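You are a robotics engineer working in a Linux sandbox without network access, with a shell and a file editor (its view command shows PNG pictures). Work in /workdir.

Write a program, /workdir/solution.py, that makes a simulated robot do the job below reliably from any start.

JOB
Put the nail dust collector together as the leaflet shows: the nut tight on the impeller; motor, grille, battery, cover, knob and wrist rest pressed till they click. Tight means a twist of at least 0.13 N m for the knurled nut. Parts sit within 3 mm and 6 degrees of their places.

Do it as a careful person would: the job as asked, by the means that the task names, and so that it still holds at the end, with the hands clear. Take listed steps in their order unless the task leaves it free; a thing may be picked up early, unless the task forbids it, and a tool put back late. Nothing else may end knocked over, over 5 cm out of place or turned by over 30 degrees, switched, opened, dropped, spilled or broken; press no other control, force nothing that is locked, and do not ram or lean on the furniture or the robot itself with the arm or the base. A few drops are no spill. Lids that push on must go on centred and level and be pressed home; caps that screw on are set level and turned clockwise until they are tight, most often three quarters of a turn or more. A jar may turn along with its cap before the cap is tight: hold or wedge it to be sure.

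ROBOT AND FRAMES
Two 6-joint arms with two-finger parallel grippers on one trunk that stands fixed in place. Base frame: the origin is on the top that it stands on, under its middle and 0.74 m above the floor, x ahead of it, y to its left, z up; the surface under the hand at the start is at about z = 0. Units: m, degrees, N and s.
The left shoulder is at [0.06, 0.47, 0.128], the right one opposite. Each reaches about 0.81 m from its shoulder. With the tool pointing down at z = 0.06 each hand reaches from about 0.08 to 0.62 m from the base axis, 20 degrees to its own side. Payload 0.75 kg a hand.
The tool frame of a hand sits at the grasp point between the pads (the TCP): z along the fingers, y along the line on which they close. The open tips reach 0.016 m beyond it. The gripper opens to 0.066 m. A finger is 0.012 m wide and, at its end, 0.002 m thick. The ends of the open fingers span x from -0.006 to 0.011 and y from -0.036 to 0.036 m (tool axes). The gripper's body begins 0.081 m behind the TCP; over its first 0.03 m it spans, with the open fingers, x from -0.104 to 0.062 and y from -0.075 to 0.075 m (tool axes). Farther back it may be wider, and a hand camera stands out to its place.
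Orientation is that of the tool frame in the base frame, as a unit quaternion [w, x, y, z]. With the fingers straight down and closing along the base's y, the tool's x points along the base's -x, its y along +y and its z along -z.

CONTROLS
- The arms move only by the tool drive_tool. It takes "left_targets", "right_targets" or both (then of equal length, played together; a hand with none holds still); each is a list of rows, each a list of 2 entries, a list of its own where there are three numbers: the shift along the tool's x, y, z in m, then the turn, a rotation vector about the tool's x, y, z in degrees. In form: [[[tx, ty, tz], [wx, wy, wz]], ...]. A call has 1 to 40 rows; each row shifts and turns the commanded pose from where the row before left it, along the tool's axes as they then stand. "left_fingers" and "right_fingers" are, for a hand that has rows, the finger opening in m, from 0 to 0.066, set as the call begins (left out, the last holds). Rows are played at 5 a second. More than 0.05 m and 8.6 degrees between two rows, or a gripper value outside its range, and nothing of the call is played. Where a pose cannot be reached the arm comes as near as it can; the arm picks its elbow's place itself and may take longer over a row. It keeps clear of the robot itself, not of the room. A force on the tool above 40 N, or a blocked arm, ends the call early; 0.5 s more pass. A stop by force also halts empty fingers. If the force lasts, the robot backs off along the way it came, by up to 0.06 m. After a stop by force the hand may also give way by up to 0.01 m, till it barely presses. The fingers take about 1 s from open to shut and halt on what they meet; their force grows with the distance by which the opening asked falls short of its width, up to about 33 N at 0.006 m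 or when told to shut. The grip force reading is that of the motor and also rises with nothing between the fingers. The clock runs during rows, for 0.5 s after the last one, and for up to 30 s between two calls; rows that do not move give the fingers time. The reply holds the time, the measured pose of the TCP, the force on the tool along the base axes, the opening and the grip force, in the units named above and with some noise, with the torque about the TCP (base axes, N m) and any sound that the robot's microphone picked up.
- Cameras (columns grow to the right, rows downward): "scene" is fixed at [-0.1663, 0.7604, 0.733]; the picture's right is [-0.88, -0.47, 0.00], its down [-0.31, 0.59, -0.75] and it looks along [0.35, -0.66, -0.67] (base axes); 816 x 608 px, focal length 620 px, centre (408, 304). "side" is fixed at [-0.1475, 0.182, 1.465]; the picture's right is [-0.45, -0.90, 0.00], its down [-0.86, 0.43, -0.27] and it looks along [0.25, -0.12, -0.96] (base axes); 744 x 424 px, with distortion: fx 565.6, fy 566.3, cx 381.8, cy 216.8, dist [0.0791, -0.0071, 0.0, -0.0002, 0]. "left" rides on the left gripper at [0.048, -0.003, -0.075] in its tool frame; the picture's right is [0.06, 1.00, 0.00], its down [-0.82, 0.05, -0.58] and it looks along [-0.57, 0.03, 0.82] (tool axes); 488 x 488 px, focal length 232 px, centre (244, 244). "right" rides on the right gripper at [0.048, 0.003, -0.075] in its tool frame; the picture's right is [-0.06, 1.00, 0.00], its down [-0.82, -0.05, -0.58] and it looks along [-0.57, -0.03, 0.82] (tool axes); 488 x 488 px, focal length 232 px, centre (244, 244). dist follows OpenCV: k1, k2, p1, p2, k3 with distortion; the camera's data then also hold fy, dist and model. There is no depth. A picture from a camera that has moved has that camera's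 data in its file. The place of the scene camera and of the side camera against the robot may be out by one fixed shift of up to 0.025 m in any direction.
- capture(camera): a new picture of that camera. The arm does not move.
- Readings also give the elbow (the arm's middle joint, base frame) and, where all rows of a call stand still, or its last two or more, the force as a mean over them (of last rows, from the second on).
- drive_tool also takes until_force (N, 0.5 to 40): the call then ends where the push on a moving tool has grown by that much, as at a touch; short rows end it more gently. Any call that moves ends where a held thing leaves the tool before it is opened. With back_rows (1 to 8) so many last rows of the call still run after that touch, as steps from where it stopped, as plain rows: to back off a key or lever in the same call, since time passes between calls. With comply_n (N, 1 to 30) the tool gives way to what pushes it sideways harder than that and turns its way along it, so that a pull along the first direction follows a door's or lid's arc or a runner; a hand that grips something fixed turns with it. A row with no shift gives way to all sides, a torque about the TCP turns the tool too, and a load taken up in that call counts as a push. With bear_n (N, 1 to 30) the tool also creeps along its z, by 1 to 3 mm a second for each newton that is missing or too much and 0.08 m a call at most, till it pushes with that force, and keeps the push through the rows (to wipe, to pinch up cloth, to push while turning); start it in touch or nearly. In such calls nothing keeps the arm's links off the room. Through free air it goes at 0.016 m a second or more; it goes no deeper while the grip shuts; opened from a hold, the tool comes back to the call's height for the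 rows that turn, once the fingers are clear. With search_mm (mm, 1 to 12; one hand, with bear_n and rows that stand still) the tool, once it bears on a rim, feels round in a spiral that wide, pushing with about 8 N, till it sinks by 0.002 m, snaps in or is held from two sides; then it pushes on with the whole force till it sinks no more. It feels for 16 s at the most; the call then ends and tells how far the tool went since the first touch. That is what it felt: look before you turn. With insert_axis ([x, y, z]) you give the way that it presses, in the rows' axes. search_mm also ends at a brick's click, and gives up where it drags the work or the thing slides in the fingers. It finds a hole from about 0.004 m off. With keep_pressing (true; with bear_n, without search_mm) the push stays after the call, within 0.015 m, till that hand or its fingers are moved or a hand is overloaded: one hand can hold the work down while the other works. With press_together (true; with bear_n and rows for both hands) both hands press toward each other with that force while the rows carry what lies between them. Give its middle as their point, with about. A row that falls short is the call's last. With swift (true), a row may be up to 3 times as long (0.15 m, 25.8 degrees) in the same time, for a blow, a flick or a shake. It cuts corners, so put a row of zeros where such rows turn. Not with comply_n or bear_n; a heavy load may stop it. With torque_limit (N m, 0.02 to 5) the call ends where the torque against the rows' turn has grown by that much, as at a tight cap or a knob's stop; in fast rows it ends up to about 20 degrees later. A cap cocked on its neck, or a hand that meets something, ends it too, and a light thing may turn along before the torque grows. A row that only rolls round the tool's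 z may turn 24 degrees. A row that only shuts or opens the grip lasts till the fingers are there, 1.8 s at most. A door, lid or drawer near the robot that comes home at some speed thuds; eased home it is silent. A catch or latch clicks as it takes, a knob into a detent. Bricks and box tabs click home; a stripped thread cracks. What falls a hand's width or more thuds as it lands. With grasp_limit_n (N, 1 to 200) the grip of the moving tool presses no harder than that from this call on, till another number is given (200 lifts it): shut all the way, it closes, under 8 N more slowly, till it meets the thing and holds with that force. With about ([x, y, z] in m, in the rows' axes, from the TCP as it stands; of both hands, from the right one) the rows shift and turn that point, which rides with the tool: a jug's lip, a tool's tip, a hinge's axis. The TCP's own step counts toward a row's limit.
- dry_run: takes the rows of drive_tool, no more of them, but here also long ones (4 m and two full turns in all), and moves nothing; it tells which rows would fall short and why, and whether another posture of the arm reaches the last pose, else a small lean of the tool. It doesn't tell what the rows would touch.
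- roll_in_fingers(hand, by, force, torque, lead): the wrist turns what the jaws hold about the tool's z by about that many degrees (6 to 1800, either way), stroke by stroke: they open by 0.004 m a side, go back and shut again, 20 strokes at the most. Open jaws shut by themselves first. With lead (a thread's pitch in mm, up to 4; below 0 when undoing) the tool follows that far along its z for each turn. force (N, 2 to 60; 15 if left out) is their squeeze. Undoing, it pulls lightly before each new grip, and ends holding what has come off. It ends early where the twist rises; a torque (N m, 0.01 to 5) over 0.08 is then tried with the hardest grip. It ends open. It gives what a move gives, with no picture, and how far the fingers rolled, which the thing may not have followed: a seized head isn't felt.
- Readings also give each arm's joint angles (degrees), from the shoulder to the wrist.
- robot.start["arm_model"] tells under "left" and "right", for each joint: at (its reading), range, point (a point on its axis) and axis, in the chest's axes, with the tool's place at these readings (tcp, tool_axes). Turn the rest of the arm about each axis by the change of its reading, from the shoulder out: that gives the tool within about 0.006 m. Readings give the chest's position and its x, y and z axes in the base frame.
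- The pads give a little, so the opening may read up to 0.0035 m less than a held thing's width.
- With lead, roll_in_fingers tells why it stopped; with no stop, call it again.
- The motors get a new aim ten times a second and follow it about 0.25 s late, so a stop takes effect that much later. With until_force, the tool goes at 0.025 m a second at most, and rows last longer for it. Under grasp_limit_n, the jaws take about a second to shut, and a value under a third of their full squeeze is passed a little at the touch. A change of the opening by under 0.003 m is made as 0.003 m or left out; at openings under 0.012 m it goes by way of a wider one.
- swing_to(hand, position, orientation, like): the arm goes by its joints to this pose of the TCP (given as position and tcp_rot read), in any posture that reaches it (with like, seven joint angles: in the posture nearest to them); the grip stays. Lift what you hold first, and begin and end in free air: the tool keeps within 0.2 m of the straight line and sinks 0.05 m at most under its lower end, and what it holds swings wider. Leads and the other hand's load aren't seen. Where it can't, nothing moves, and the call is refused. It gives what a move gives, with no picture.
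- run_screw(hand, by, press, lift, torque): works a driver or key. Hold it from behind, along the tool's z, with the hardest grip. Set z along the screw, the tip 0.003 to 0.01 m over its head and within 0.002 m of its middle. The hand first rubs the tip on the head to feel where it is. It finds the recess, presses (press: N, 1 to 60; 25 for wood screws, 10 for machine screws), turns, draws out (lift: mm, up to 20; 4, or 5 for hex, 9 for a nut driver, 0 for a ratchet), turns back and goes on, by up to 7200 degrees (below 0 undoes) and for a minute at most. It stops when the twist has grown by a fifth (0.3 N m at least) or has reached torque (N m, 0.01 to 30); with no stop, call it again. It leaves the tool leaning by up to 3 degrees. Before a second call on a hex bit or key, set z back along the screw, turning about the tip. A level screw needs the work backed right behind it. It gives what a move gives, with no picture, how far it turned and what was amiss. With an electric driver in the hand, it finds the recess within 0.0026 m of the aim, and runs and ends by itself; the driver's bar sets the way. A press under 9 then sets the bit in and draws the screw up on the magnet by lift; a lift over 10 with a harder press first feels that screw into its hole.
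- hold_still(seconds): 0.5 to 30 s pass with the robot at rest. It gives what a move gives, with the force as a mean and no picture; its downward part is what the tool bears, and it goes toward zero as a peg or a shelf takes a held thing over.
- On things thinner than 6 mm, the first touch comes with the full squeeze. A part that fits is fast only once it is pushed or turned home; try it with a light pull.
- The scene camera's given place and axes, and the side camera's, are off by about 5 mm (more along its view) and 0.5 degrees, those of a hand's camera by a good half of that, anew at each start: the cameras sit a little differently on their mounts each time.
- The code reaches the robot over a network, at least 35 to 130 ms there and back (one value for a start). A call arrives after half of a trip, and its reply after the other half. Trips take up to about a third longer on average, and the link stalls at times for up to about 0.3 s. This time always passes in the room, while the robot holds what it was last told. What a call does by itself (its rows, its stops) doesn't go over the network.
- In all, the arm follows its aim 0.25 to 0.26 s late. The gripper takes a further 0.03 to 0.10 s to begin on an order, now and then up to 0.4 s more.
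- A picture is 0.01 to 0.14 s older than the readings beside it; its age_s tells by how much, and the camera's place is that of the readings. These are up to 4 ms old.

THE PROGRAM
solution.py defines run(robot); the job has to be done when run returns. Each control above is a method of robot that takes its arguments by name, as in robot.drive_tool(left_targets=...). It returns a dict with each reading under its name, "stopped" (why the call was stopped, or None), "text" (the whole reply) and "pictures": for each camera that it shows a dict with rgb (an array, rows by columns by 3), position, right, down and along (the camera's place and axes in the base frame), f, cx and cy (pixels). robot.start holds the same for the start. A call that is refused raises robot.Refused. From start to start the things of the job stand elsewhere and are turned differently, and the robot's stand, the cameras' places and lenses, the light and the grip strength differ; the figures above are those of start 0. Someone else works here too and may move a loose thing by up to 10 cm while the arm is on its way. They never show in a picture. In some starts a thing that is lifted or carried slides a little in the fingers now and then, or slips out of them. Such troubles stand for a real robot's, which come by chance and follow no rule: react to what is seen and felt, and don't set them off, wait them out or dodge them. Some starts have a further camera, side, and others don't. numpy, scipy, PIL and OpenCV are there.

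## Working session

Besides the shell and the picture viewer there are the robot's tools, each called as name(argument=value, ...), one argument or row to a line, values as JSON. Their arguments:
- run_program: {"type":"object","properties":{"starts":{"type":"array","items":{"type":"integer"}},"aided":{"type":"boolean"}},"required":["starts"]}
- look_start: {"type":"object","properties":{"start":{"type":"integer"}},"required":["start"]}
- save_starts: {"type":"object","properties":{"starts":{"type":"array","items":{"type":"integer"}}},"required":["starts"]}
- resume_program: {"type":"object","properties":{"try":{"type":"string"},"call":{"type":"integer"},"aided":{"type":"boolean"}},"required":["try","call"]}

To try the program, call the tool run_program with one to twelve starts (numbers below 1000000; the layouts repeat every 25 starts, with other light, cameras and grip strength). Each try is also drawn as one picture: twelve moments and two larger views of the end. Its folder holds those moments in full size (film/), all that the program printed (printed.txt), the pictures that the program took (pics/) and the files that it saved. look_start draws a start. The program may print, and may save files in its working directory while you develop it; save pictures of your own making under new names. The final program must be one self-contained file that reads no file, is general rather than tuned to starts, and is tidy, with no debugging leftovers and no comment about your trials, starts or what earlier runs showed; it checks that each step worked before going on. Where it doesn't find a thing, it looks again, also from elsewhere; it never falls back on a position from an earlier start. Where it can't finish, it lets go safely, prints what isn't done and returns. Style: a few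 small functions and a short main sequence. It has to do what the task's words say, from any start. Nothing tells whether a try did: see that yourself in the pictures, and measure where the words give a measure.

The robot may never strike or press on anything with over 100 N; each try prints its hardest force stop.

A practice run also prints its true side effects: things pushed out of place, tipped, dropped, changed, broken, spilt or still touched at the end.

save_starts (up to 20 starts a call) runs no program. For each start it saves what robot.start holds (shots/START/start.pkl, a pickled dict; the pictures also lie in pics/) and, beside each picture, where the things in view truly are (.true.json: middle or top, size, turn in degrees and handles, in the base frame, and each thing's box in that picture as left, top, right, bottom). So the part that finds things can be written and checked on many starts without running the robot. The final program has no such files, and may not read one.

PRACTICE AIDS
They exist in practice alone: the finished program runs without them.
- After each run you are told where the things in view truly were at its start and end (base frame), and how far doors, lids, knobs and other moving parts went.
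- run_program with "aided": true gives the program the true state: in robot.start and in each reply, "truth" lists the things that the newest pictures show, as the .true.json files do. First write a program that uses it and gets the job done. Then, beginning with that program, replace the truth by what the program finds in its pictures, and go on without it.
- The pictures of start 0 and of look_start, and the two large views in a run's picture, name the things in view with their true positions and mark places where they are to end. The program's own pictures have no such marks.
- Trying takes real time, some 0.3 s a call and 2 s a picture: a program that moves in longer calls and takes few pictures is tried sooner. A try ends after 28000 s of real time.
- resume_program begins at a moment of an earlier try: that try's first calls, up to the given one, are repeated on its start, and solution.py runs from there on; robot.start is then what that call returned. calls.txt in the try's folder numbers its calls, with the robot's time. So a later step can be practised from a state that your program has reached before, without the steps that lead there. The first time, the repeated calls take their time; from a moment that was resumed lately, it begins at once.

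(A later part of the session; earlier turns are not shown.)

```bash
cd /workdir && cat src/c_arm.py
```

```text
# ---------------------------------------------------------------- arms

JOINTS = [0, 1, 3, 4, 5, 6]
BAND = np.array([0.28, 0.45, 0.3, 0.15, 0.18, 0.15]) * DEG
STIFFNESS = np.array([1.0, 3.6, 3.8, 0.5, 1.2, 0.17]) * 1000 / DEG
RUN_UP = np.array([0.9, -1.8, -1.6, 1.4, 1.4, 1.4]) * DEG
GRAIN = spread(0.1, 0.01)
STILL = [[0, 0, 0], [0, 0, 0]]
OPEN, TIPS = 66.0, 15.5
PALM, GUARD = box(23, 56, -200, -40), 124  # the robot keeps this box on its hand so far from the axis of its shoulder


class Failure(Exception):
    """A step that did not work."""


class GiveUp(Exception):
    """Something that another try would not mend."""


def camera_pose(picture):
    axes = Rotation.from_matrix(np.c_[picture["right"], picture["down"], picture["along"]])
    return pose(np.array(picture["position"]) * 1000, axes.as_matrix())


class Arm:
    """One arm. A joint truly stands at its reading plus an offset, and trails its aim by
    a bias and by the dead band of its friction; both are allowed for in every move."""

    def __init__(self, robot, side):
        self.robot, self.side, self.heard = robot, side, ""
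        model, chest = robot.start["arm_model"][side], np.array(robot.start["chest position"])
        self.q0 = np.radians(model["at"])[JOINTS]
        self.limits = np.radians(model["range"])[JOINTS]
        self.pivots = (np.array(model["point"])[JOINTS] + chest) * 1000
        self.axes = np.array([axis / norm(axis) for axis in np.array(model["axis"])[JOINTS]])
        rotation = Rotation.from_matrix(np.transpose(model["tool_axes"])).as_matrix()
        self.tool0 = pose((model["tcp"] + chest) * 1000, rotation)
        self.clockwise = np.sign(self.tool0[:3, 2] @ self.axes[5])
        self.mount = inv(self.tool0) @ camera_pose(robot.start["pictures"][side])
        self.offset, self.bias = np.zeros(6), np.zeros(6)
        self.hue = self.load = self.grip = None
        self.read(robot.start)
        self.aim, self.excess = self.q.copy(), np.eye(4)

    @property
    def tool(self):
        return self.forward(self.q + self.offset)

    def chain(self, q):
        """The tool's pose at these joint angles, and its Jacobian."""
        link, axes, pivots = np.eye(4), [], []
        for axis, pivot, angle in zip(self.axes, self.pivots, q - self.q0):
            axes.append(link[:3, :3] @ axis)
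            pivots.append(apply(link, pivot))
            rotation = cv2.Rodrigues(axis * angle)[0]
            link = link @ pose(pivot - rotation @ pivot, rotation)
        tool = link @ self.tool0
        return tool, np.c_[np.cross(axes, tool[:3, 3] - np.array(pivots)), axes].T

    def forward(self, q):
        return self.chain(q)[0]

    def inverse(self, goal, q):
        """The joint angles near q that put the tool at the goal, or None."""
        for _ in range(30):
            tool, jacobian = self.chain(q)
            error = gap(tool, goal)
            if np.abs(error / spread(0.003, 0.001)).max() < 1:
                return q
            step = np.linalg.solve(jacobian.T @ jacobian + 1e-5 * np.eye(6), jacobian.T @ error)
            q = q + step * min(1, 0.5 / np.abs(step).max())
        return None

    def bearing(self, point):
        return heading(point[:2] - self.pivots[0, :2])

    def posture(self, goal):
        """Joint readings that reach the goal well within the arm's limits, or None."""
        wrist = apply(goal, -200 * Z)
        if not 170 < norm(wrist - self.pivots[1]) < 598:
            return None
        q = np.radians([0.0, 0, 80, 0, 90, 0])
        q[0] = (self.bearing(wrist) - self.bearing(self.forward(q)[:3, 3])) * DEG * self.axes[0, 2]
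        tool, jacobian = self.chain(q)
        q[5] = gap(tool, goal)[3:] @ jacobian[3:, 5]
        q = self.inverse(goal, q)
        if q is None:
            return None
        q = (q - self.offset + np.pi) % (2 * np.pi) - np.pi
        inside = (q > self.limits[:, 0] + 4 * DEG).all() and (q < self.limits[:, 1] - 4 * DEG).all()
        shoulder = apply(inv(self.forward(q)), np.array([(*self.pivots[0, :2], z) for z in (60, 85, 110, 132)]))
        clear = distance(PALM, shoulder).min() > GUARD
        return q if inside and clear and abs(q[3]) < 100 * DEG and q[4] > 12 * DEG else None

    def read(self, reply):
        w, x, y, z = reply[self.side + "_tcp_rot"]
        tool = pose(np.array(reply[self.side + "_position"]) * 1000, Rotation.from_quat([x, y, z, w]).as_matrix())
        angles = np.radians(reply[self.side + "_joint angles"])[JOINTS]
        q = self.inverse(tool, angles)
        self.q = angles if q is None else q
        self.opening = reply[self.side + "_width"] * 1000
        self.squeeze, self.force = reply[self.side + "_grip_force"], reply[self.side + "_ft_force"]
        self.torque = reply[self.side + "_wrist_torque"][2]
        self.heard += reply.get("heard") or ""
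        self.reply = reply  #dev

    def drive(self, rows, opening=None, squeeze=200, pushing=False, **options):
        """Plays rows and tells whether they ran to their end. Unless they push or feel for something, they have to."""
        feeling = pushing or bool(options)
        options[self.side + "_targets"] = rows
        if opening is not None:
            options.update({self.side + "_fingers": float(np.clip(opening, 0, OPEN)) / 1000, "grasp_limit_n": squeeze})
        reply = self.robot.drive_tool(**options)
        self.read(reply)
        if not reply["stopped"] and "out of reach" not in reply["text"]:
            return True
        self.aim = self.q.copy()
        if feeling:
            return False
        if self.load and "left the tool" in (reply["stopped"] or ""):
            self.lose()
        raise Failure(f"the {self.side} arm was held up")

    def lose(self):
        self.load.place = self.load = None
        raise Failure("it slipped out of the fingers")

    def play(self, aims, rest=1, **options):
        """Leads the commanded pose through these joint aims. The robot rounds each row; the next makes up for it."""
        rows = []
        for aim in aims:
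            step = gap(self.forward(self.aim), self.forward(aim))
            parts = 1 + int(max(norm(step[:3]) / 45, norm(step[3:]) / DEG / 8.3))
            for q in np.linspace(self.aim, aim, parts + 1)[1:]:
                wanted = inv(self.forward(self.aim) @ self.excess) @ self.forward(q)
                step = np.round(untwist(wanted) / GRAIN) * GRAIN
                rows.append((step / spread(1000, 1)).round(4).reshape(2, 3).tolist())
                self.aim, self.excess = q, inv(wanted) @ twist(step)
        rows += [STILL] * rest
        return all(self.drive(rows[k:k + 40], **options) for k in range(0, len(rows), 40))

    def follow(self, path, learn=1.0, **options):
        """Takes the joints through these readings and learns so much of their bias from it."""
        aims, aim, last, way = [], self.q + self.bias, self.q, np.zeros(6)
        for q in path:
            moving = np.abs(q - last) > 0.01 * DEG
            way = np.where(moving, np.sign(q - last), way)
            aim = np.where(moving, q + self.bias + way * BAND, aim)
            last = np.where(moving, q, last)
            aims.append(aim)
        swept = np.ptp([self.q, *path], axis=0) > 2.5 * BAND
        if not self.play(aims, **options):
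            return False
        miss = path[-1] - self.q
        bias = self.bias + learn * miss * (swept | (np.abs(miss) > 2 * BAND))
        self.bias = np.clip(bias, -1.2 * DEG, 1.2 * DEG)
        self.aim = self.aim + self.bias - bias
        return True

    def trace(self, tools, **options):
        """Takes the tool through these poses."""
        q, path = self.q + self.offset, []
        for tool in tools:
            q = self.inverse(tool, q)
            if q is None:
                raise Failure(f"it is out of the {self.side} arm's reach")
            path.append(q - self.offset)
        return self.follow(path, **options)

    def ramp(self, start, end, stride=32):
        """Joint readings from start to end, one a row, eased in and out."""
        poses = [self.forward(q) for q in np.linspace(start, end, 9)]
        steps = np.array([gap(a, b) for a, b in zip(poses, poses[1:])])
        rows = 8 * max(norm(steps[:, :3], axis=1).max() / stride, norm(steps[:, 3:], axis=1).max() / DEG / 7)
        speed = np.r_[0.3, 0.7, np.ones(int(rows)), 0.6, 0.3, 0.1] if rows > 1 else np.array([0.7, 0.3])
        return [start + share * (end - start) for share in np.cumsum(speed) / speed.sum()]

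    def straight(self, goal, stride=12, **options):
        """Moves the tool along a straight line."""
        start, step = self.tool, gap(self.tool, goal)
        speed = np.r_[0.5, np.ones(int(max(norm(step[:3]) / stride, norm(step[3:]) / DEG / 4))), 0.6, 0.35, 0.2, 0.1]
        self.trace([pose(start[:3, 3] + share * step[:3], (twist(share * step) @ start)[:3, :3])
                    for share in np.cumsum(speed) / speed.sum()], **options)

    def levers(self, grip):
        """The Jacobian of the frame at grip in the tool."""
        tool, jacobian = self.chain(self.q + self.offset)
        jacobian[:3] += np.cross(jacobian[3:].T, tool[:3, :3] @ grip[:3, 3]).T
        return jacobian

    def settle(self, goal, near, grip=np.eye(4), over=0.0):
        """Brings the frame at grip so high over the goal that the shoulder alone would lower it there.

        Gives the number of steps that it took.
        """
        for steps in range(12):
            jacobian = self.levers(grip)
            swing = jacobian[:, 1] / jacobian[2, 1]
            error = gap(self.tool @ grip, goal) + over * swing
            rest = error - error[2] * swing
            if norm(error[:3]) > 12 or norm(error[3:]) > 4 * DEG:
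                self.straight(at(z=over) @ goal @ inv(grip))
            elif norm(rest[:2]) > 2 + near or abs(error[2]) > 1.5 + near or norm(rest[3:5]) > (0.6 + near / 2) * DEG:
                self.nudge(np.linalg.solve(jacobian, error))
            elif norm(rest[:2]) > near or abs(rest[5]) > 0.7 * near * DEG:
                step = np.linalg.solve(jacobian[[0, 1, 5], 3:], rest[[0, 1, 5]])
                self.shake(np.r_[0, 0, 0, step * (np.abs(step) > 0.17 * near * DEG)])
            else:
                break
        return steps

    def shake(self, step):
        """A finer step still: the joints swing to and fro and come to rest in the middle of their dead band."""
        goal, moving = self.q + step, step != 0
        self.play([goal + self.bias + swing * DEG * moving for swing in (1.3, -1.1, 0.9, -0.7, 0.5, -0.3, 0)])
        self.bias = self.bias + 0.4 * moving * (goal - self.q)

    def dip(self, depth):
        """Lowers the tool by the shoulder alone, so that no other joint slips."""
        step = np.eye(6)[1] * depth / -self.levers(np.eye(4))[2, 1]
        self.follow([self.q + share * step for share in (0.3, 0.6, 0.85, 1)], 0)

    def nudge(self, step):
        """A step so small that the joints would stick: they take a run-up from above."""
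        self.follow([self.q + step + share * RUN_UP * (step != 0) for share in (1, 0.75, 0.5, 0.3, 0.15, 0.05, 0)], 0.6)

    def sink_to(self, height):
        """Shifts the shoulder's aim on till the fingertips are at this height."""
        for _ in range(4):
            miss = apply(self.tool, TIPS * Z)[2] - height
            if abs(miss) > 1.2 and self.force[2] < 8:
                step = np.eye(6)[1] * miss / -self.levers(at(z=TIPS))[2, 1]
                self.play([self.aim + step / 2, self.aim + step])

    def lead(self, force):
        """How far each aim has to lead its joint for the fingertips to push with this force."""
        return force @ self.levers(at(z=TIPS))[:3] / STIFFNESS

    def push(self, force):
        """Adds this force to its push and eases off again."""
        shares = 0.3, 0.55, 0.75, 0.9, 1, 1, 1, 0.6, 0.2, 0
        self.play(self.aim + np.outer(shares, self.lead(force)), pushing=True)

    def feel_round(self, force):
        """Bears down and searches for a way in; a stop on force then takes the push off."""
        way = self.tool[:3, :3].T @ (at(yaw=self.bearing(self.tool[:3, 3])) @ turn(Y, 10))[:3, :3] @ -Z
        if self.drive([STILL] * 15, bear_n=force, insert_axis=way.tolist(), search_mm=2.5):
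            self.drive([[(way * 0.004).tolist(), [0, 0, 0]]] * 10, until_force=0.5)

    def rolled(self, aim, degrees):
        """The aim with the hand rolled to this angle, clockwise."""
        return np.r_[aim[:5], self.clockwise * degrees * DEG]

    def fingers(self, opening, squeeze=200):
        self.drive([STILL] * (3 if abs(opening - self.opening) < 16 else 6), opening, squeeze)

    def look(self):
        reply = self.robot.capture(camera=self.side)
        self.heard += reply.get("heard") or ""
        return View(self, reply["pictures"][self.side])
```

```bash
cd /workdir && cat src/h_work.py
```

```text
# ---------------------------------------------------------------- handling

SEEN = 0.27  # the match from which a fitted shape is taken for the thing


def measure(bench, thing, view, shift, degrees):
    """Corrects the place of a loose thing from a picture; tells whether it is there."""
    (lie, frame), tilt = thing.footing(), degrees
    if not thing.aloft():
        frame, tilt = at(z=frame[2, 3]) @ level(frame), 0.3
    slack = spread((shift, shift, shift / 2), (tilt, tilt, degrees))
    place, match = fit_lie(view, thing, lie, frame, slack, bench.obstacles(thing.name))
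    note("measure", name=thing.name, place=place, prior=thing.place, match=match)  #dev
    if match > SEEN:
        thing.place = place
    return match > SEEN


def watch_load(arm, view):
    """Checks that the hand still holds its load and learns how that lies in it."""
    thing, frame = arm.load, view.tool @ at(2.5, 0, 12)
    if arm.opening < thing.width - 6:
        arm.lose()
    body = inv(frame) @ view.tool @ arm.grip
    place, match = fit(view, thing.shape, frame, spread((1.5, 0.4, 1.5), (0.6, 1.5, 1.5)), body)
    if match < 0.6:
        wider = fit(view, thing.shape, frame, spread((3, 0.5, 3), (1, 4, 3)), body)
        place, match = wider if wider[1] > match + 0.1 else (place, match)
    note("load", name=arm.load.name, grip=inv(view.tool) @ place, prior=arm.grip, match=match, opening=arm.opening)  #dev
    if match < SEEN:
        raise Failure("it lies askew in the fingers")
    arm.grip = inv(view.tool) @ place


def watch_housing(bench, view, seat):
    """Measures the housing's pose as it seems from this hand, unless the load hides it."""
    housing, arm, centre = bench.housing, view.arm, at(*seat[:2, 3], 60)
    others = bench.obstacles("housing", "leaflet", arm.load and arm.load.name)[1:]
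    others += [(arm.load.shape, view.tool @ arm.grip)] if arm.load else []
    shown = len(view.visible(housing.shape, housing.place, others))
    for least, slack in ((35, spread(2.5, (0.7, 0.7, 1.5))), (70, spread((6, 6, 3), (0.7, 0.7, 3)))):
        if shown < least:
            note("hidden", shown=shown)  #dev
            return
        place, match = fit(view, housing.shape, level(housing.place) @ centre, slack, inv(centre), others, 0.1)
        note("housing", place=place, prior=housing.place, match=match, shown=shown)  #dev
        if match > 0.5:
            housing.place, bench.lost = place, False
            return
    bench.lost = True
    raise Failure("the housing is not where it was")


def search(bench, thing):
    """Looks over the table and into the housing, from other places each time, till that and the thing are found."""
    housing = bench.housing
    while thing.place is None or bench.lost:
        if bench.searches == 8:
            raise GiveUp("the housing is lost" if bench.lost else "it is nowhere to be seen")
        bench.searches += 1
        shift = bench.searches % 3
        say("\nSEARCH")  #dev
        views = [view for arm in bench.arms for view in bench.scan(arm, shift)]
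        found = locate(views, housing, TABLE, [FIXTURES])
        if found.match > 0.4:
            housing.place = level(found.place)
        bench.take_stock(views)
        if thing.place is None or bench.lost:
            near = [view for arm in bench.arms for view in bench.behold(arm, GAZES[shift:shift + 2])]
            for view in near:
                with suppress(Failure):
                    watch_housing(bench, view, at())
        if thing.place is None:
            thing.place = locate(near, thing, (housing.place[:2, 3], (160, 160)), bench.obstacles(), range(11, 85, 9)).place
            if thing.place is not None and sum(measure(bench, thing, view, 3, 3) for view in near) < 2:
                thing.place = None


def approach(bench, thing):
    """Brings a hand over the thing; gives the plan for it and whether that ends at its seat."""
    for _ in range(5):
        search(bench, thing)
        planned = thing.place
        plan, last = Planner(bench, thing).next_leg()
        bench.make_way(plan.arm)
        bench.travel(plan.arm, plan.arm.posture(thing.place @ inv(plan.grip) @ at(z=-HOVER)), OPEN)
        view = plan.arm.look()
        if not measure(bench, thing, view, 4, 4):
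            found = locate([view], thing, (thing.place[:2, 3], (140, 140)), bench.obstacles(thing.name))
            thing.place = found.place if found.sure > 0.12 else None
        elif norm(gap(planned, thing.place) / spread(9, 9)) < 1:
            return plan, last
    raise Failure("it does not stay where it is seen")


def pick(bench, thing, plan):
    """Takes the thing, with a look before each step, and lifts it."""
    arm, top = plan.arm, apply(thing.place, thing.shape.edges[:, :3])[:, 2].max()
    tool = thing.place @ inv(plan.grip)
    bench.shunned.append(tool)
    back = at(z=(top + 10 - apply(tool, TIPS * Z)[2]) / tool[2, 2])
    arm.straight(tool @ back, opening=thing.width + PLAY)
    if not measure(bench, thing, arm.look(), 2, 2):
        raise Failure("it has been moved")
    tool = thing.place @ inv(plan.grip)
    tool = at(z=max(0, 1.8 - apply(tool, TIPS * Z)[2])) @ tool
    arm.settle(tool @ back, 1.0)
    arm.straight(tool, 8)
    arm.sink_to(apply(tool, TIPS * Z)[2])
    if not measure(bench, thing, arm.look(), 1.5, 1.5):
        raise Failure("it has been moved")
    grip = inv(arm.tool) @ thing.place
    note("pick", name=thing.name, err=gap(arm.tool, tool), tool=arm.tool)  #dev
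    arm.fingers(0)
    arm.load, arm.grip = thing, at(0, -apply(grip, thing.grip * Z)[1], 0) @ grip
    watch_load(arm, arm.look())
    bench.shunned.pop()
    rise(arm)
    watch_load(arm, arm.look())


def rise(arm):
    """Lifts the hand straight up till it, or its load, is at the height for carrying, or as far as it reaches."""
    height = (arm.tool @ (arm.grip if arm.load else at(z=TIPS + 25)))[2, 3]
    for lift in np.arange(CARRY - height, 5, -10):
        if arm.posture(at(z=lift) @ arm.tool) is not None:
            return arm.straight(at(z=lift) @ arm.tool, 15)


def carry(bench, plan, opening=None):
    bench.make_way(plan.arm)
    bench.travel(plan.arm, plan.arm.posture(at(z=CARRY - plan.goal[2, 3]) @ plan.goal @ inv(plan.grip)), opening)


def let_go(arm):
    arm.load = None
    arm.fingers(arm.opening + PLAY + 2)


def set_down(plan):
    arm, thing = plan.arm, plan.arm.load
    foot = apply(plan.goal, thing.shape.edges[:, :3])[:, 2].min()
    arm.straight(at(z=20 - foot) @ plan.goal @ inv(arm.grip), 20)
    arm.straight(at(z=-1 - foot) @ plan.goal @ inv(arm.grip), 8, learn=0)
    thing.place = level(plan.goal) if plan.goal[2, 2] > 0.5 else plan.goal
    let_go(arm)
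    arm.straight(arm.tool @ at(z=-HOVER), 20)
```

```bash
cd /workdir && cat src/i_fit.py
```

```text
# ---------------------------------------------------------------- fitting

ORDER = "motor impeller nut filter grille battery cover knob rest".split()
LOOSE = "impeller", "filter"
STROKE, SNUG, TIGHT = 45, 0.1, 0.2


def way_from(bench, arm, seat):
    return gap(bench.housing.place @ seat, arm.tool @ arm.grip)[:3]


def watch(bench, arm, seat):
    """Looks at the load and the housing; gives the load's way from this pose in the housing."""
    view = arm.look()
    watch_load(arm, view)
    watch_housing(bench, view, seat)
    return way_from(bench, arm, seat)


def tap(bench, arm, mouth, spot):
    """Lowers the load onto its guide, so far off the mouth; gives where it stops."""
    for _ in range(2):
        watch(bench, arm, mouth)
        if not arm.settle(at(*spot) @ bench.housing.place @ mouth, 0.5, arm.grip, 5):
            break
    arm.dip(way_from(bench, arm, mouth)[2] - spot[2] + 7)
    return watch(bench, arm, mouth)


def gauge(bench, arm, mouth):
    """Sets the load down beside the middle of its guide, and gives how far the camera misjudges its place."""
    ray = (arm.tool @ arm.mount - arm.tool @ arm.grip)[:3, 3]
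    error = tap(bench, arm, mouth, 4 * arm.tool[:3, 1])[2] * ray / ray[2]
    say("gauge", error.round(1))  #dev
    arm.dip(-7)
    return error


def is_down(bench, arm, seat):
    return arm.load.sits(arm.tool @ arm.grip, bench.housing.place @ seat)


def slides_in(bench, arm, seat):
    """Lowers a load that seems to have entered its guide, and shoves it off the rim if it hangs there."""
    if arm.load.name == "nut":
        return True
    arm.straight(at(z=-2 - way_from(bench, arm, seat)[2]) @ arm.tool, 6, learn=0)
    say("in", way_from(bench, arm, seat).round(1))  #dev
    if not is_down(bench, arm, seat):
        aside = way_from(bench, arm, seat) * (1, 1, 0)
        arm.push(-aside * min(3, 5 / norm(aside)))
        arm.dip(min(7, watch(bench, arm, seat)[2] + 2))
        say("SHOVE", way_from(bench, arm, seat).round(1), is_down(bench, arm, seat))  #dev
    return is_down(bench, arm, seat)


def enter(bench, arm, seat):
    """Tries the load on its guide at one spot after another, and then feels round for it; tells whether it went in."""
    thing, spots = arm.load, np.random.default_rng(0).normal(0, (0.8, 0.8, 0), (400, 3))
    mouth, within = seat @ at(z=thing.entry), max(-2, 5.5 - thing.entry)
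    watch(bench, arm, mouth)
    arm.settle(bench.housing.place @ mouth, 1.5, arm.grip, 11)
    error = gauge(bench, arm, mouth) if thing.name == "nut" else np.zeros(3)
    for _ in range(4 if thing.clicks else 7):
        spot = spots[np.exp(-2 * norm(spots[:, None] - spots, axis=2) ** 2).sum(1).argmax()]
        way = tap(bench, arm, mouth, spot + error) - error
        note("tap", name=arm.load.name, way=way, spot=spot, force=arm.force)  #dev
        say("tap", way.round(1))  #dev
        if way[2] < within and slides_in(bench, arm, seat):
            return True
        spots = spots[norm((spots - way)[:, :2], axis=1) > 0.6]
        arm.dip(min(-7, way_from(bench, arm, mouth)[2] - 6))
    arm.settle(at(*error) @ bench.housing.place @ mouth, 0.5, arm.grip, 5)
    arm.feel_round(6)
    press(bench, arm, thing)
    say("search")  #dev
    clicked = thing.clicks and not bench.click_due(thing)
    return clicked or watch(bench, arm, mouth)[2] - error[2] < -2 and slides_in(bench, arm, seat)


def press(bench, arm, thing):
    """Pushes harder and harder till the snap is heard."""
    for force in (18, 27, 35):
        if bench.click_due(thing):
            arm.push((np.clip(arm.force[2], 0, 8) - force) * Z)
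            say("p", force)  #dev


def goes_home(bench, arm, seat):
    """Presses the load; if it does not click, it has to be down in its guide at least."""
    press(bench, arm, arm.load)
    if not (arm.load.clicks and bench.click_due(arm.load)):
        return True
    watch(bench, arm, seat)
    say("UNCLICKED", way_from(bench, arm, seat).round(1), is_down(bench, arm, seat))  #dev
    return is_down(bench, arm, seat)


def tighten(arm, idle):
    """Turns on in small steps; tells whether the twist, beyond the joint's idle reading, has come up to TIGHT."""
    arm.fingers(0)
    twists = [0] * 4
    while len(twists) < 28 and np.mean(twists[-4:]) < TIGHT:
        arm.play([arm.rolled(arm.aim, 1.5 * len(twists) - 4 - STROKE)], rest=0)
        twists.append(arm.torque - idle)
    say("tighten", np.round(twists[4:], 2), round(idle, 2), round(arm.opening, 1))  #dev
    return np.mean(twists[-4:]) >= TIGHT or np.mean(twists[-8:]) > 0.8 * TIGHT


def screw(bench, arm, nut):
    """Runs the nut down and tightens it where the strokes stall.

    The strokes are short and the fingers close across the arm, where it gives easily: so they do not prise the motor out.
    """
    height, home, idle = (bench.housing.place @ nut.seat)[2, 3] + nut.grip + TIPS, arm.aim, []
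    down = np.linalg.solve(arm.levers(at()), np.r_[-Z, 0, 0, 0])
    for stroke in range(48):
        squeeze = 7 if 0 < stroke < 20 else 18
        push = np.outer(np.sin(np.linspace(0, np.pi, 13)), arm.lead(-squeeze / 4 * Z))
        aims = np.linspace(arm.aim, arm.rolled(home, STROKE), 13) + push
        free = arm.play(aims[1:], rest=0, opening=0, squeeze=squeeze, torque_limit=SNUG)
        idle += [arm.torque] if free else []
        say("%.0f" % (arm.tool[2, 3] - height), *["STALL"] * (not free), *["POP"] * bench.click_due(nut))  #dev
        if bench.click_due(nut):
            arm.fingers(0)
            press(bench, arm, nut)
        arm.play([arm.aim, arm.aim, arm.rolled(home, -STROKE)], rest=0, opening=nut.width + PLAY)
        home = home + down * np.clip(0.4 * (arm.tool[2, 3] - height), -2, 2)
        arm.fingers(0, 4)
        if arm.opening < nut.width - 3:
            raise Failure("the fingers find no hold on it")
        if (stroke > 28 and stroke % 2 or not free) and tighten(arm, np.median(idle or SNUG)):
            bench.tight = True
            return
    raise GiveUp("it does not come tight")


def insert(bench, thing, plan):
    arm, seat = plan.arm, inv(level(bench.housing.place)) @ plan.goal
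    checkpoint(bench, "over " + thing.name, goal=plan.goal, side=arm.side)  #dev
    if not (enter(bench, arm, seat) and goes_home(bench, arm, seat)):
        bench.lost = True
        raise Failure("it does not go in")
    bench.fitted[thing.name], arm.load = seat, None
    if thing.name == "nut":
        screw(bench, arm, thing)
        press(bench, arm, thing)
    let_go(arm)
    rise(arm)


def revisit(bench, thing):
    """Looks from over its seat whether the thing lies there; gives the hand that looked and its hold on the thing."""
    search(bench, thing)
    seat = bench.fitted[thing.name]
    plan = Planner(bench, thing).seat(level(bench.housing.place) @ seat)
    if plan.arm is None:
        raise GiveUp("no hand can get at it")
    carry(bench, plan._replace(goal=level(bench.housing.place) @ seat), OPEN)
    view = plan.arm.look()
    watch_housing(bench, view, seat)
    goal = bench.housing.place @ seat
    place, match = fit(view, thing.shape, goal, spread((1.5, 1.5, 2.5), 1.5), others=bench.obstacles(thing.name))
    way = gap(goal, place)
    note("after", name=thing.name, seat=seat, way=way, match=match, place=place)  #dev
    say("seen", way[:3].round(1), round(norm(way[3:]) / DEG), round(match, 2))  #dev
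    if match < SEEN or not thing.sits(place, goal) or thing.name in LOOSE and way[2] > 1.2:
        del bench.fitted[thing.name]
        thing.place = place if match > SEEN else None
        raise Failure("it does not sit in its place")
    return plan.arm, goal @ inv(plan.grip)


def secure(bench, thing):
    """Sees to it that a thing which has been put in its seat lies flat there, is tight or has clicked."""
    if thing.name in LOOSE:
        revisit(bench, thing)
    if thing.name == "nut" and not bench.tight:
        arm, hold = revisit(bench, thing)
        arm.fingers(thing.width + PLAY)
        arm.settle(hold, 0.6, over=20)
        arm.dip(20)
        screw(bench, arm, thing)
        let_go(arm)
        rise(arm)
    for force in (8, 25, 25):
        if bench.click_due(thing):
            arm, hold = revisit(bench, thing)
            arm.fingers(12)
            arm.settle(hold, 1.0, over=38)
            arm.feel_round(force)
            press(bench, arm, thing)
            say("poke", gap(hold, arm.tool)[:3].round(1))  #dev
            rise(arm)
    if bench.click_due(thing):
        raise GiveUp("it does not click")
    say(*[arm.heard for arm in bench.arms])  #dev
    for arm in bench.arms:
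        arm.heard = ""


def back_off(bench, way_out):
    """Brings the hands out into the open and a load back onto the table."""
    for arm in bench.arms:
        if arm.load is None and arm.squeeze > 5:
            let_go(arm)
        rise(arm)
        if arm.load:
            carry(bench, way_out)
            set_down(way_out)


def install(bench, thing):
    """Takes the thing to its seat leg by leg, and begins anew when a step fails."""
    way_out, trouble = None, False
    for _ in range(10):
        try:
            if trouble:
                back_off(bench, way_out)
                trouble = False
            if thing.name in bench.fitted:
                return secure(bench, thing)
            checkpoint(bench, thing.name)  #dev
            plan, last = approach(bench, thing)
            say("\n" + thing.name, plan.arm.side[0], round(plan.cost, 1), "" if last else "via", round(plan.arm.reply["time"]))  #dev
            way_out = plan._replace(goal=thing.place) if last else plan
            pick(bench, thing, plan)
            carry(bench, plan)
            if last:
                insert(bench, thing, plan)
            else:
                watch_load(plan.arm, plan.arm.look())
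                set_down(plan)
        except Failure as failure:
            print(f"Trouble with the {thing.name}: {failure}.")
            trouble = True
    raise GiveUp("all tries failed")


def run(robot):
    bench, left = Bench(robot), list(ORDER)
    try:
        bench.get_bearings()
        note("cal", o=[a.offset for a in bench.arms], m=[a.mount for a in bench.arms], H=bench.housing.place)  #dev
        while left:
            install(bench, bench.things[left[0]])
            left.pop(0)
    except (Failure, GiveUp, robot.Refused) as failure:
        print(f"Not done: {', '.join(left)} ({failure}).")
    for arm in bench.arms:
        with suppress(Failure, robot.Refused):
            arm.fingers(arm.opening + PLAY)
            rise(arm)
            bench.park(arm)
```

```bash
cd /workdir && cat src/d_see.py src/e_find.py
```

```text
# ---------------------------------------------------------------- seeing

FINGER = np.array([(16.9, 21.9, -28.5), (8.75, 0.07, 15.5), (-1.6, 0, 15.5), (-26.3, 6.9, -52.5)])
STEPS = np.r_[1:10, 10:40:2, 40:140:3]


def sample(image, pixels, blend=cv2.INTER_LINEAR):
    pixels = np.asarray(pixels, np.float32)
    return cv2.remap(image, pixels[..., 0], pixels[..., 1], blend)


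class View:
    """A picture of a hand camera with the posture that it was taken in."""

    def __init__(self, arm, picture):
        self.arm, self.q, self.opening, self.rgb = arm, arm.q.copy(), arm.opening, picture["rgb"]
        self.focal, self.centre = picture["f"], np.array([picture["cx"], picture["cy"]]) - 0.5
        self.free = self.mask()

    @property
    @lru_cache(2)
    def soft(self):
        return cv2.GaussianBlur(np.float32(self.rgb), (0, 0), 0.7)

    @property
    @lru_cache(2)
    def light(self):
        return cv2.GaussianBlur(np.float32((np.arange(256) / 255) ** 2.2)[self.rgb], (0, 0), 0.7)

    @property
    def tint(self):
        """Logs of red over green, of blue over green and of green."""
        return cv2.transform(np.log(self.soft + 6), np.float32([(1, -1, 0), (0, -1, 1), (0, 1, 0)]))

    @property
    def tool(self):
        return self.arm.forward(self.q + self.arm.offset)

    @property
    def camera(self):
        return self.tool @ self.arm.mount

    def project(self, points):
        """Pixels of points that are given in the camera's frame."""
        return points[..., :2] / np.maximum(points[..., 2:], 1) * self.focal + self.centre

    def mask(self):
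        """1 where the picture is clear of its border and of the fingers."""
        free = np.zeros(self.rgb.shape[:2], np.uint8)
        free[3:-12, 3:-3] = 1
        for side in (1, -1):
            corners = (FINGER + Y * self.opening / 2) * (1, side, 1)
            back, top, tip, inner = self.project(apply(inv(self.arm.mount), corners))
            knee = top + (back - top) * min(1, (15 + self.opening ** 2 / 60) / (back - top)[1])
            foot = tip + 2 * (inner - tip)
            corners = np.int32([knee, top, tip, foot, foot + (side * 600, 0), knee + (side * 600, 0)])
            cv2.fillPoly(free, [corners], 0)
            cv2.polylines(free, [corners], True, 0, 7)
        return free.astype(np.float32)

    def normals(self, samples):
        pixels = self.project(samples[:, :3])
        along = self.project(samples[:, :3] + 0.1 * samples[:, 3:]) - pixels
        along /= norm(along, axis=1, keepdims=True) + 1e-9
        return pixels, along[:, ::-1] * (1, -1)

    def profile(self, image, pixels, normals, steps, blend=cv2.INTER_LINEAR):
        """The change of colour across edges, at these steps along their normals."""
        spots = pixels[:, None] + normals[:, None] * steps[..., None]
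        along = normals[:, None, ::-1] * (-1.5, 1.5)
        values = sum(sample(image, spots + k * along, blend) for k in (-1, 0, 1)) / 3
        return values[:, 2:] - values[:, :-2]

    def edges(self, samples, reach, faint):
        """For edge samples in the camera's frame: the edges found, their normals and weights."""
        pixels, normals = self.normals(samples)
        steps = np.arange(-reach - 1, reach + 1.1, 0.5)
        change = norm(self.profile(self.soft, pixels, normals, steps[None]), axis=2) / np.sqrt(3)
        peaks = change[:, 1:-1] * (change[:, 1:-1] >= np.maximum(np.maximum(change[:, 2:], change[:, :-2]), faint))
        best = (np.sqrt(peaks) * np.exp(-1.4 * (steps[2:-2] / reach) ** 2)).argmax(1)
        strength, offset = peaks[np.arange(len(peaks)), best], steps[2:-2][best]
        for _ in range(2):
            slope = self.profile(self.light, pixels, normals, offset[:, None] + np.arange(-2, 3), cv2.INTER_CUBIC)
            a, b, c = (slope * slope[:, 1:2]).sum(2).T
            offset = offset + np.clip(0.5 * (a - c) / np.minimum(a - 2 * b + c, -1e-9), -0.7, 0.7)
        return pixels + normals * offset[:, None], normals, np.minimum(strength, 12) / 12

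    def grain(self, blur):
        """A map of the direction of the edges, as the cosine and sine of twice its angle."""
        u, v = (cv2.Sobel(self.soft, cv2.CV_32F, *order, scale=1 / 8) for order in ((1, 0), (0, 1)))
        uu, vv, uv = (u * u).mean(2), (v * v).mean(2), (u * v).mean(2)
        weight = self.free / np.sqrt((uu + vv + 4) * (uu + vv + 60))
        return cv2.GaussianBlur(np.dstack([(uu - vv) * weight, 2 * uv * weight]), (0, 0), blur)

    def visible(self, shape, place, others=()):
        """The edge samples of a shape that are not seen end-on and that neither it, the others nor the fingers hide."""
        camera = self.camera
        samples = shape.outline(apply(inv(place), camera[:3, 3]))
        samples = samples[sample(self.free, self.project(apply(inv(camera) @ place, samples[None, :, :3])))[0] > 0.9]
        if not len(samples):
            return samples
        points = apply(place, samples[:, :3])
        rays = camera[:3, 3] - points
        rays /= norm(rays, axis=1, keepdims=True)
        trail = points[:, None] + rays[:, None] * STEPS[:, None]
        seen = shape.distance(apply(inv(place), trail)).min(1) > -0.1
        seen &= np.abs((rays @ place[:3, :3] * samples[:, 3:]).sum(1)) < 0.92
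        for other, other_place in others:
            if other.distance(apply(inv(other_place), trail[::8, ::4])).min() < 30:
                seen &= other.distance(apply(inv(other_place), trail[:, 3:])).min(1) > 1.2
        return samples[seen]


def refine(view, samples, frame, slack, x, reaches, faint=2.0):
    """Draws edge samples, given in a frame, onto the picture's edges by a twist x of that frame.

    Gives the twist and the share of the samples that came to lie on an edge; less if the edges of one direction miss.
    """
    to_camera = inv(view.camera) @ frame
    for reach in reaches:
        found, normals, weight = view.edges(moved(to_camera @ twist(x), samples), reach, faint)
        noise = 0.3 + 0.15 * reach ** 1.3
        for _ in range(4):
            local = apply(twist(x), samples[:, :3])
            points = apply(to_camera, local)
            miss = ((view.project(points) - found) * normals).sum(1)
            depth = np.maximum(points[:, 2:], 1)
            pull = np.c_[normals, -(normals * points[:, :2]).sum(1) / depth[:, 0]] * view.focal / depth
            pull = pull @ to_camera[:3, :3]
            jacobian = np.c_[pull, np.cross(local - x[:3], pull)]
            weighted = jacobian.T * weight / (noise ** 2 + (2 * miss) ** 2)
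            x = x - np.linalg.solve(weighted @ jacobian + np.diag(slack ** -2), weighted @ miss + x / slack ** 2)
    hits = np.sqrt(weight) * np.exp(-(miss / 0.9) ** 2)
    worst = np.linalg.eigvals(np.linalg.solve(normals.T @ normals + 0.01 * np.eye(2), normals.T * hits @ normals)).real.min()
    return x, min(hits.mean(), 2 * worst)


def guesses(view, samples, frame, slack, count):
    """The few distinct twists within the slack that put most samples on edges."""
    to_camera = inv(view.camera) @ frame
    twists = np.random.default_rng(0).uniform(-2, 2, (2000, 6)) * slack
    turned = Rotation.from_rotvec(twists[:, 3:]).as_matrix() @ samples[:, :3].T
    pixels = view.project(apply(to_camera, turned.transpose(0, 2, 1) + twists[:, None, :3]))
    u, v = view.normals(moved(to_camera, samples))[1].T
    score = (sample(view.grain(1.5), pixels) * np.c_[u * u - v * v, 2 * u * v]).sum((1, 2))
    for _ in range(count):
        best = score.argmax()
        yield twists[best]
        score[norm(pixels - pixels[best], axis=2).mean(1) < 3] = -np.inf


def fit(view, shape, frame, slack, body=np.eye(4), others=(), enough=0.25):
    """Fits a shape that lies near frame @ body; the slack is along the frame's axes.

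    Gives its pose and how well it matches, from 0 to 1; less if not enough of its edges show.
    """
    samples = moved(body, view.visible(shape, frame @ body, others))
    if len(samples) < 12:
        return frame @ body, 0.0
    starts = [np.zeros(6), *guesses(view, samples, frame, slack, 4)]
    x = max((refine(view, samples, frame, slack, x, (6, 4, 3, 2)) for x in starts), key=lambda r: r[1])[0]
    samples = moved(body, view.visible(shape, frame @ twist(x) @ body, others))
    if len(samples) < 12:
        return frame @ body, 0.0
    x, match = refine(view, samples, frame, slack, x, (3, 2, 2))
    return frame @ twist(x) @ body, match * min(1, len(samples) / len(shape.edges) / enough)


def fit_mount(view):
    """Finds where the camera truly sits on the hand, from the open fingers in its picture."""
    half = np.vstack([line(*FINGER[:2], 20)[5:-1], line(*FINGER[1:3], 7)[2:-2], line(*FINGER[2:], 20)[1:-4]])
    half[:, 1] += view.opening / 2
    samples = moved(inv(view.arm.mount), np.r_[half, half * (1, -1, 1, 1, -1, 1)])
    x, match = refine(view, samples, view.camera, spread(3, 0.3), np.zeros(6), (22, 16, 10, 6, 4, 3, 2), faint=6)
    return view.arm.mount @ inv(twist(x)), match


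# ---------------------------------------------------------------- finding

CELL = 2.0
TABLE = ((260, 0), (440, 680))
Found = namedtuple("Found", "place match sure")


def trust(view):
    """How much each pixel tells about the table: most when it is near and straight below."""
    camera, (rows, columns) = np.float32(view.camera), view.free.shape
    u = np.float32((np.arange(columns) - view.centre[0]) / view.focal)
    v = np.float32((np.arange(rows) - view.centre[1]) / view.focal)[:, None]
    steep = np.maximum(-(u * camera[2, 0] + v * camera[2, 1] + camera[2, 2]) / np.sqrt(1 + u * u + v * v) - 0.4, 0)
    return view.free * (steep * 300 / camera[2, 3]) ** 2


def from_above(view, image, z, area):
    """The image laid onto a level plane; rows run along x and columns along y."""
    (x, y), (a, b) = area
    to_camera = inv(view.camera) @ at(x - a, y - b, z)
    lens = np.c_[np.eye(3)[:, :2] * view.focal, (*view.centre, 1)]
    warp = lens @ (to_camera[:3, [1, 0, 3]] * (CELL, CELL, 1))
    return cv2.warpPerspective(image, warp, (int(2 * b / CELL), int(2 * a / CELL)),
                               flags=cv2.WARP_INVERSE_MAP | cv2.INTER_LINEAR)


def table_hue(views):
    """The table's colour in these pictures of one camera: the commonest there."""
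    hues = np.vstack([view.tint[trust(view) > 0.05][::7, :2] for view in views])
    hue = np.percentile(hues, 35, axis=0)
    for _ in range(10):
        hue = hues[norm(hues - hue, axis=1) < 0.06].mean(0)
    return hue


def likeness(view, colour):
    """From 0 to 1, how well each pixel fits the colour."""
    tint = view.tint
    some = tint[::4, ::4][view.free[::4, ::4] > 0]
    table = norm(some[:, :2] - view.arm.hue, axis=1) < 0.06
    zero = (*view.arm.hue, np.median(some[table if table.sum() > 20 else ..., 2]))
    result = 1
    for channel, origin, (low, high), blur in zip(cv2.split(tint), zero, colour, (0.08, 0.08, 0.8)):
        channel = channel - np.float32(origin)
        result = result * np.clip(0.5 + np.minimum(channel - low, high - channel) / blur, 0, 1)
    return result


def stencils(thing, lie, yaw):
    """The thing's plan and a ring round it, each with a sum of 1."""
    half = int(thing.shape.radius / CELL) + 12
    steps = np.arange(-half, half + 1) * CELL
    points = np.dstack(np.meshgrid(steps, steps, np.mean(lie.levels), indexing="ij"))
    points = apply(inv(at(yaw=yaw) @ lie.poses[0]), points)
    outer = np.min([distance(solid, points) for solid in thing.shape.solids], 0)
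    plan = np.all([outer < 0] + [distance(blank, points) > 0 for blank in thing.shape.blanks], 0)
    ring = (outer > 1.5) & (outer < 10)
    return np.float32(plan / plan.sum()), np.float32(ring / ring.sum())


def candidates(views, thing, lie, area, others, height=0):
    """Places in the area where the thing's colour fills its plan, the best first, with their scores."""
    seen = weight = 0
    for view in views:
        image = np.dstack([likeness(view, thing.colour), trust(view)])
        low, high = (from_above(view, image, height + z, area) for z in lie.levels)
        like, trusted = cv2.split(np.minimum(low, high))
        seen, weight = seen + like * trusted, weight + trusted
    maps = np.dstack([seen, weight]) / (weight[..., None] + 0.01)
    yaws = np.arange(0, max(lie.period, 1), 10)
    score = []
    for yaw in yaws:
        plan, ring = (cv2.filter2D(maps, -1, stencil, borderType=cv2.BORDER_CONSTANT)
                      for stencil in stencils(thing, lie, yaw))
        score.append(plan[..., 0] / (plan[..., 1] * 0.7 + 0.3) - (ring[..., 0] + 0.02) / (ring[..., 1] + 0.02))
    score = np.array(score)
    points = np.dstack([*np.indices(weight.shape), 0 * weight]) * CELL + np.r_[np.subtract(*area), height + 7]
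    for shape, place in others:
        score[:, shape.distance(apply(inv(place), points)) < 6] = 0
    while score.max() > 0.12:
        k, *cell = np.unravel_index(score.argmax(), score.shape)
        spot = points[*cell]
        yield at(*spot[:2], height, yaws[k]), score[k, *cell]
        alike = np.abs((yaws - yaws[k] + lie.period / 2) % max(lie.period, 1) - lie.period / 2) < 35
        score[alike[:, None, None] & (norm(points - spot, axis=2) < 10 + thing.shape.radius / 2)] = 0


def best_views(views, shape, place, others):
    """The two views that show most of the shape from near and from above."""
    def worth(view):
        ray = view.camera[:3, 3] - place[:3, 3]
        return len(view.visible(shape, place, others)) * (ray[2] / norm(ray)) ** 2 / norm(ray)
    return sorted(sorted(views, key=lambda view: norm(view.camera[:2, 3] - place[:2, 3]))[:10], key=worth)[:-3:-1]


def fit_lie(view, thing, lie, frame, slack, others):
    """Fits the thing in each pose of this lie; gives the usual one unless another is clearly better."""
    fits = [fit(view, thing.shape, frame, slack, body, others) for body in lie.poses]
    return max(fits, key=lambda found: found[1] + 0.07 * (found is fits[0]))


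def locate(views, thing, area, others, heights=(0,)):
    """Finds the thing, lying at one of these heights, by its colour and then by its edges."""
    best = Found(None, 0.0, 0.0)
    for lie, height in itertools.product(thing.lies, heights):
        slack = spread((4, 4, 4), (5, 5, 5)) if height else spread((4, 4, 2), (0.5, 0.5, 5))
        for frame, score in itertools.islice(candidates(views, thing, lie, area, others, height), 2 if height else 6):
            if score * 0.8 <= best.sure:
                break
            for view in best_views(views, thing.shape, frame @ lie.poses[0], others):
                place, match = fit_lie(view, thing, lie, frame, slack, others)
                best = max(best, Found(place, match, score * match ** 2), key=lambda found: found.sure)
                if not 0.25 < match < 0.7:
                    break
    return best
```

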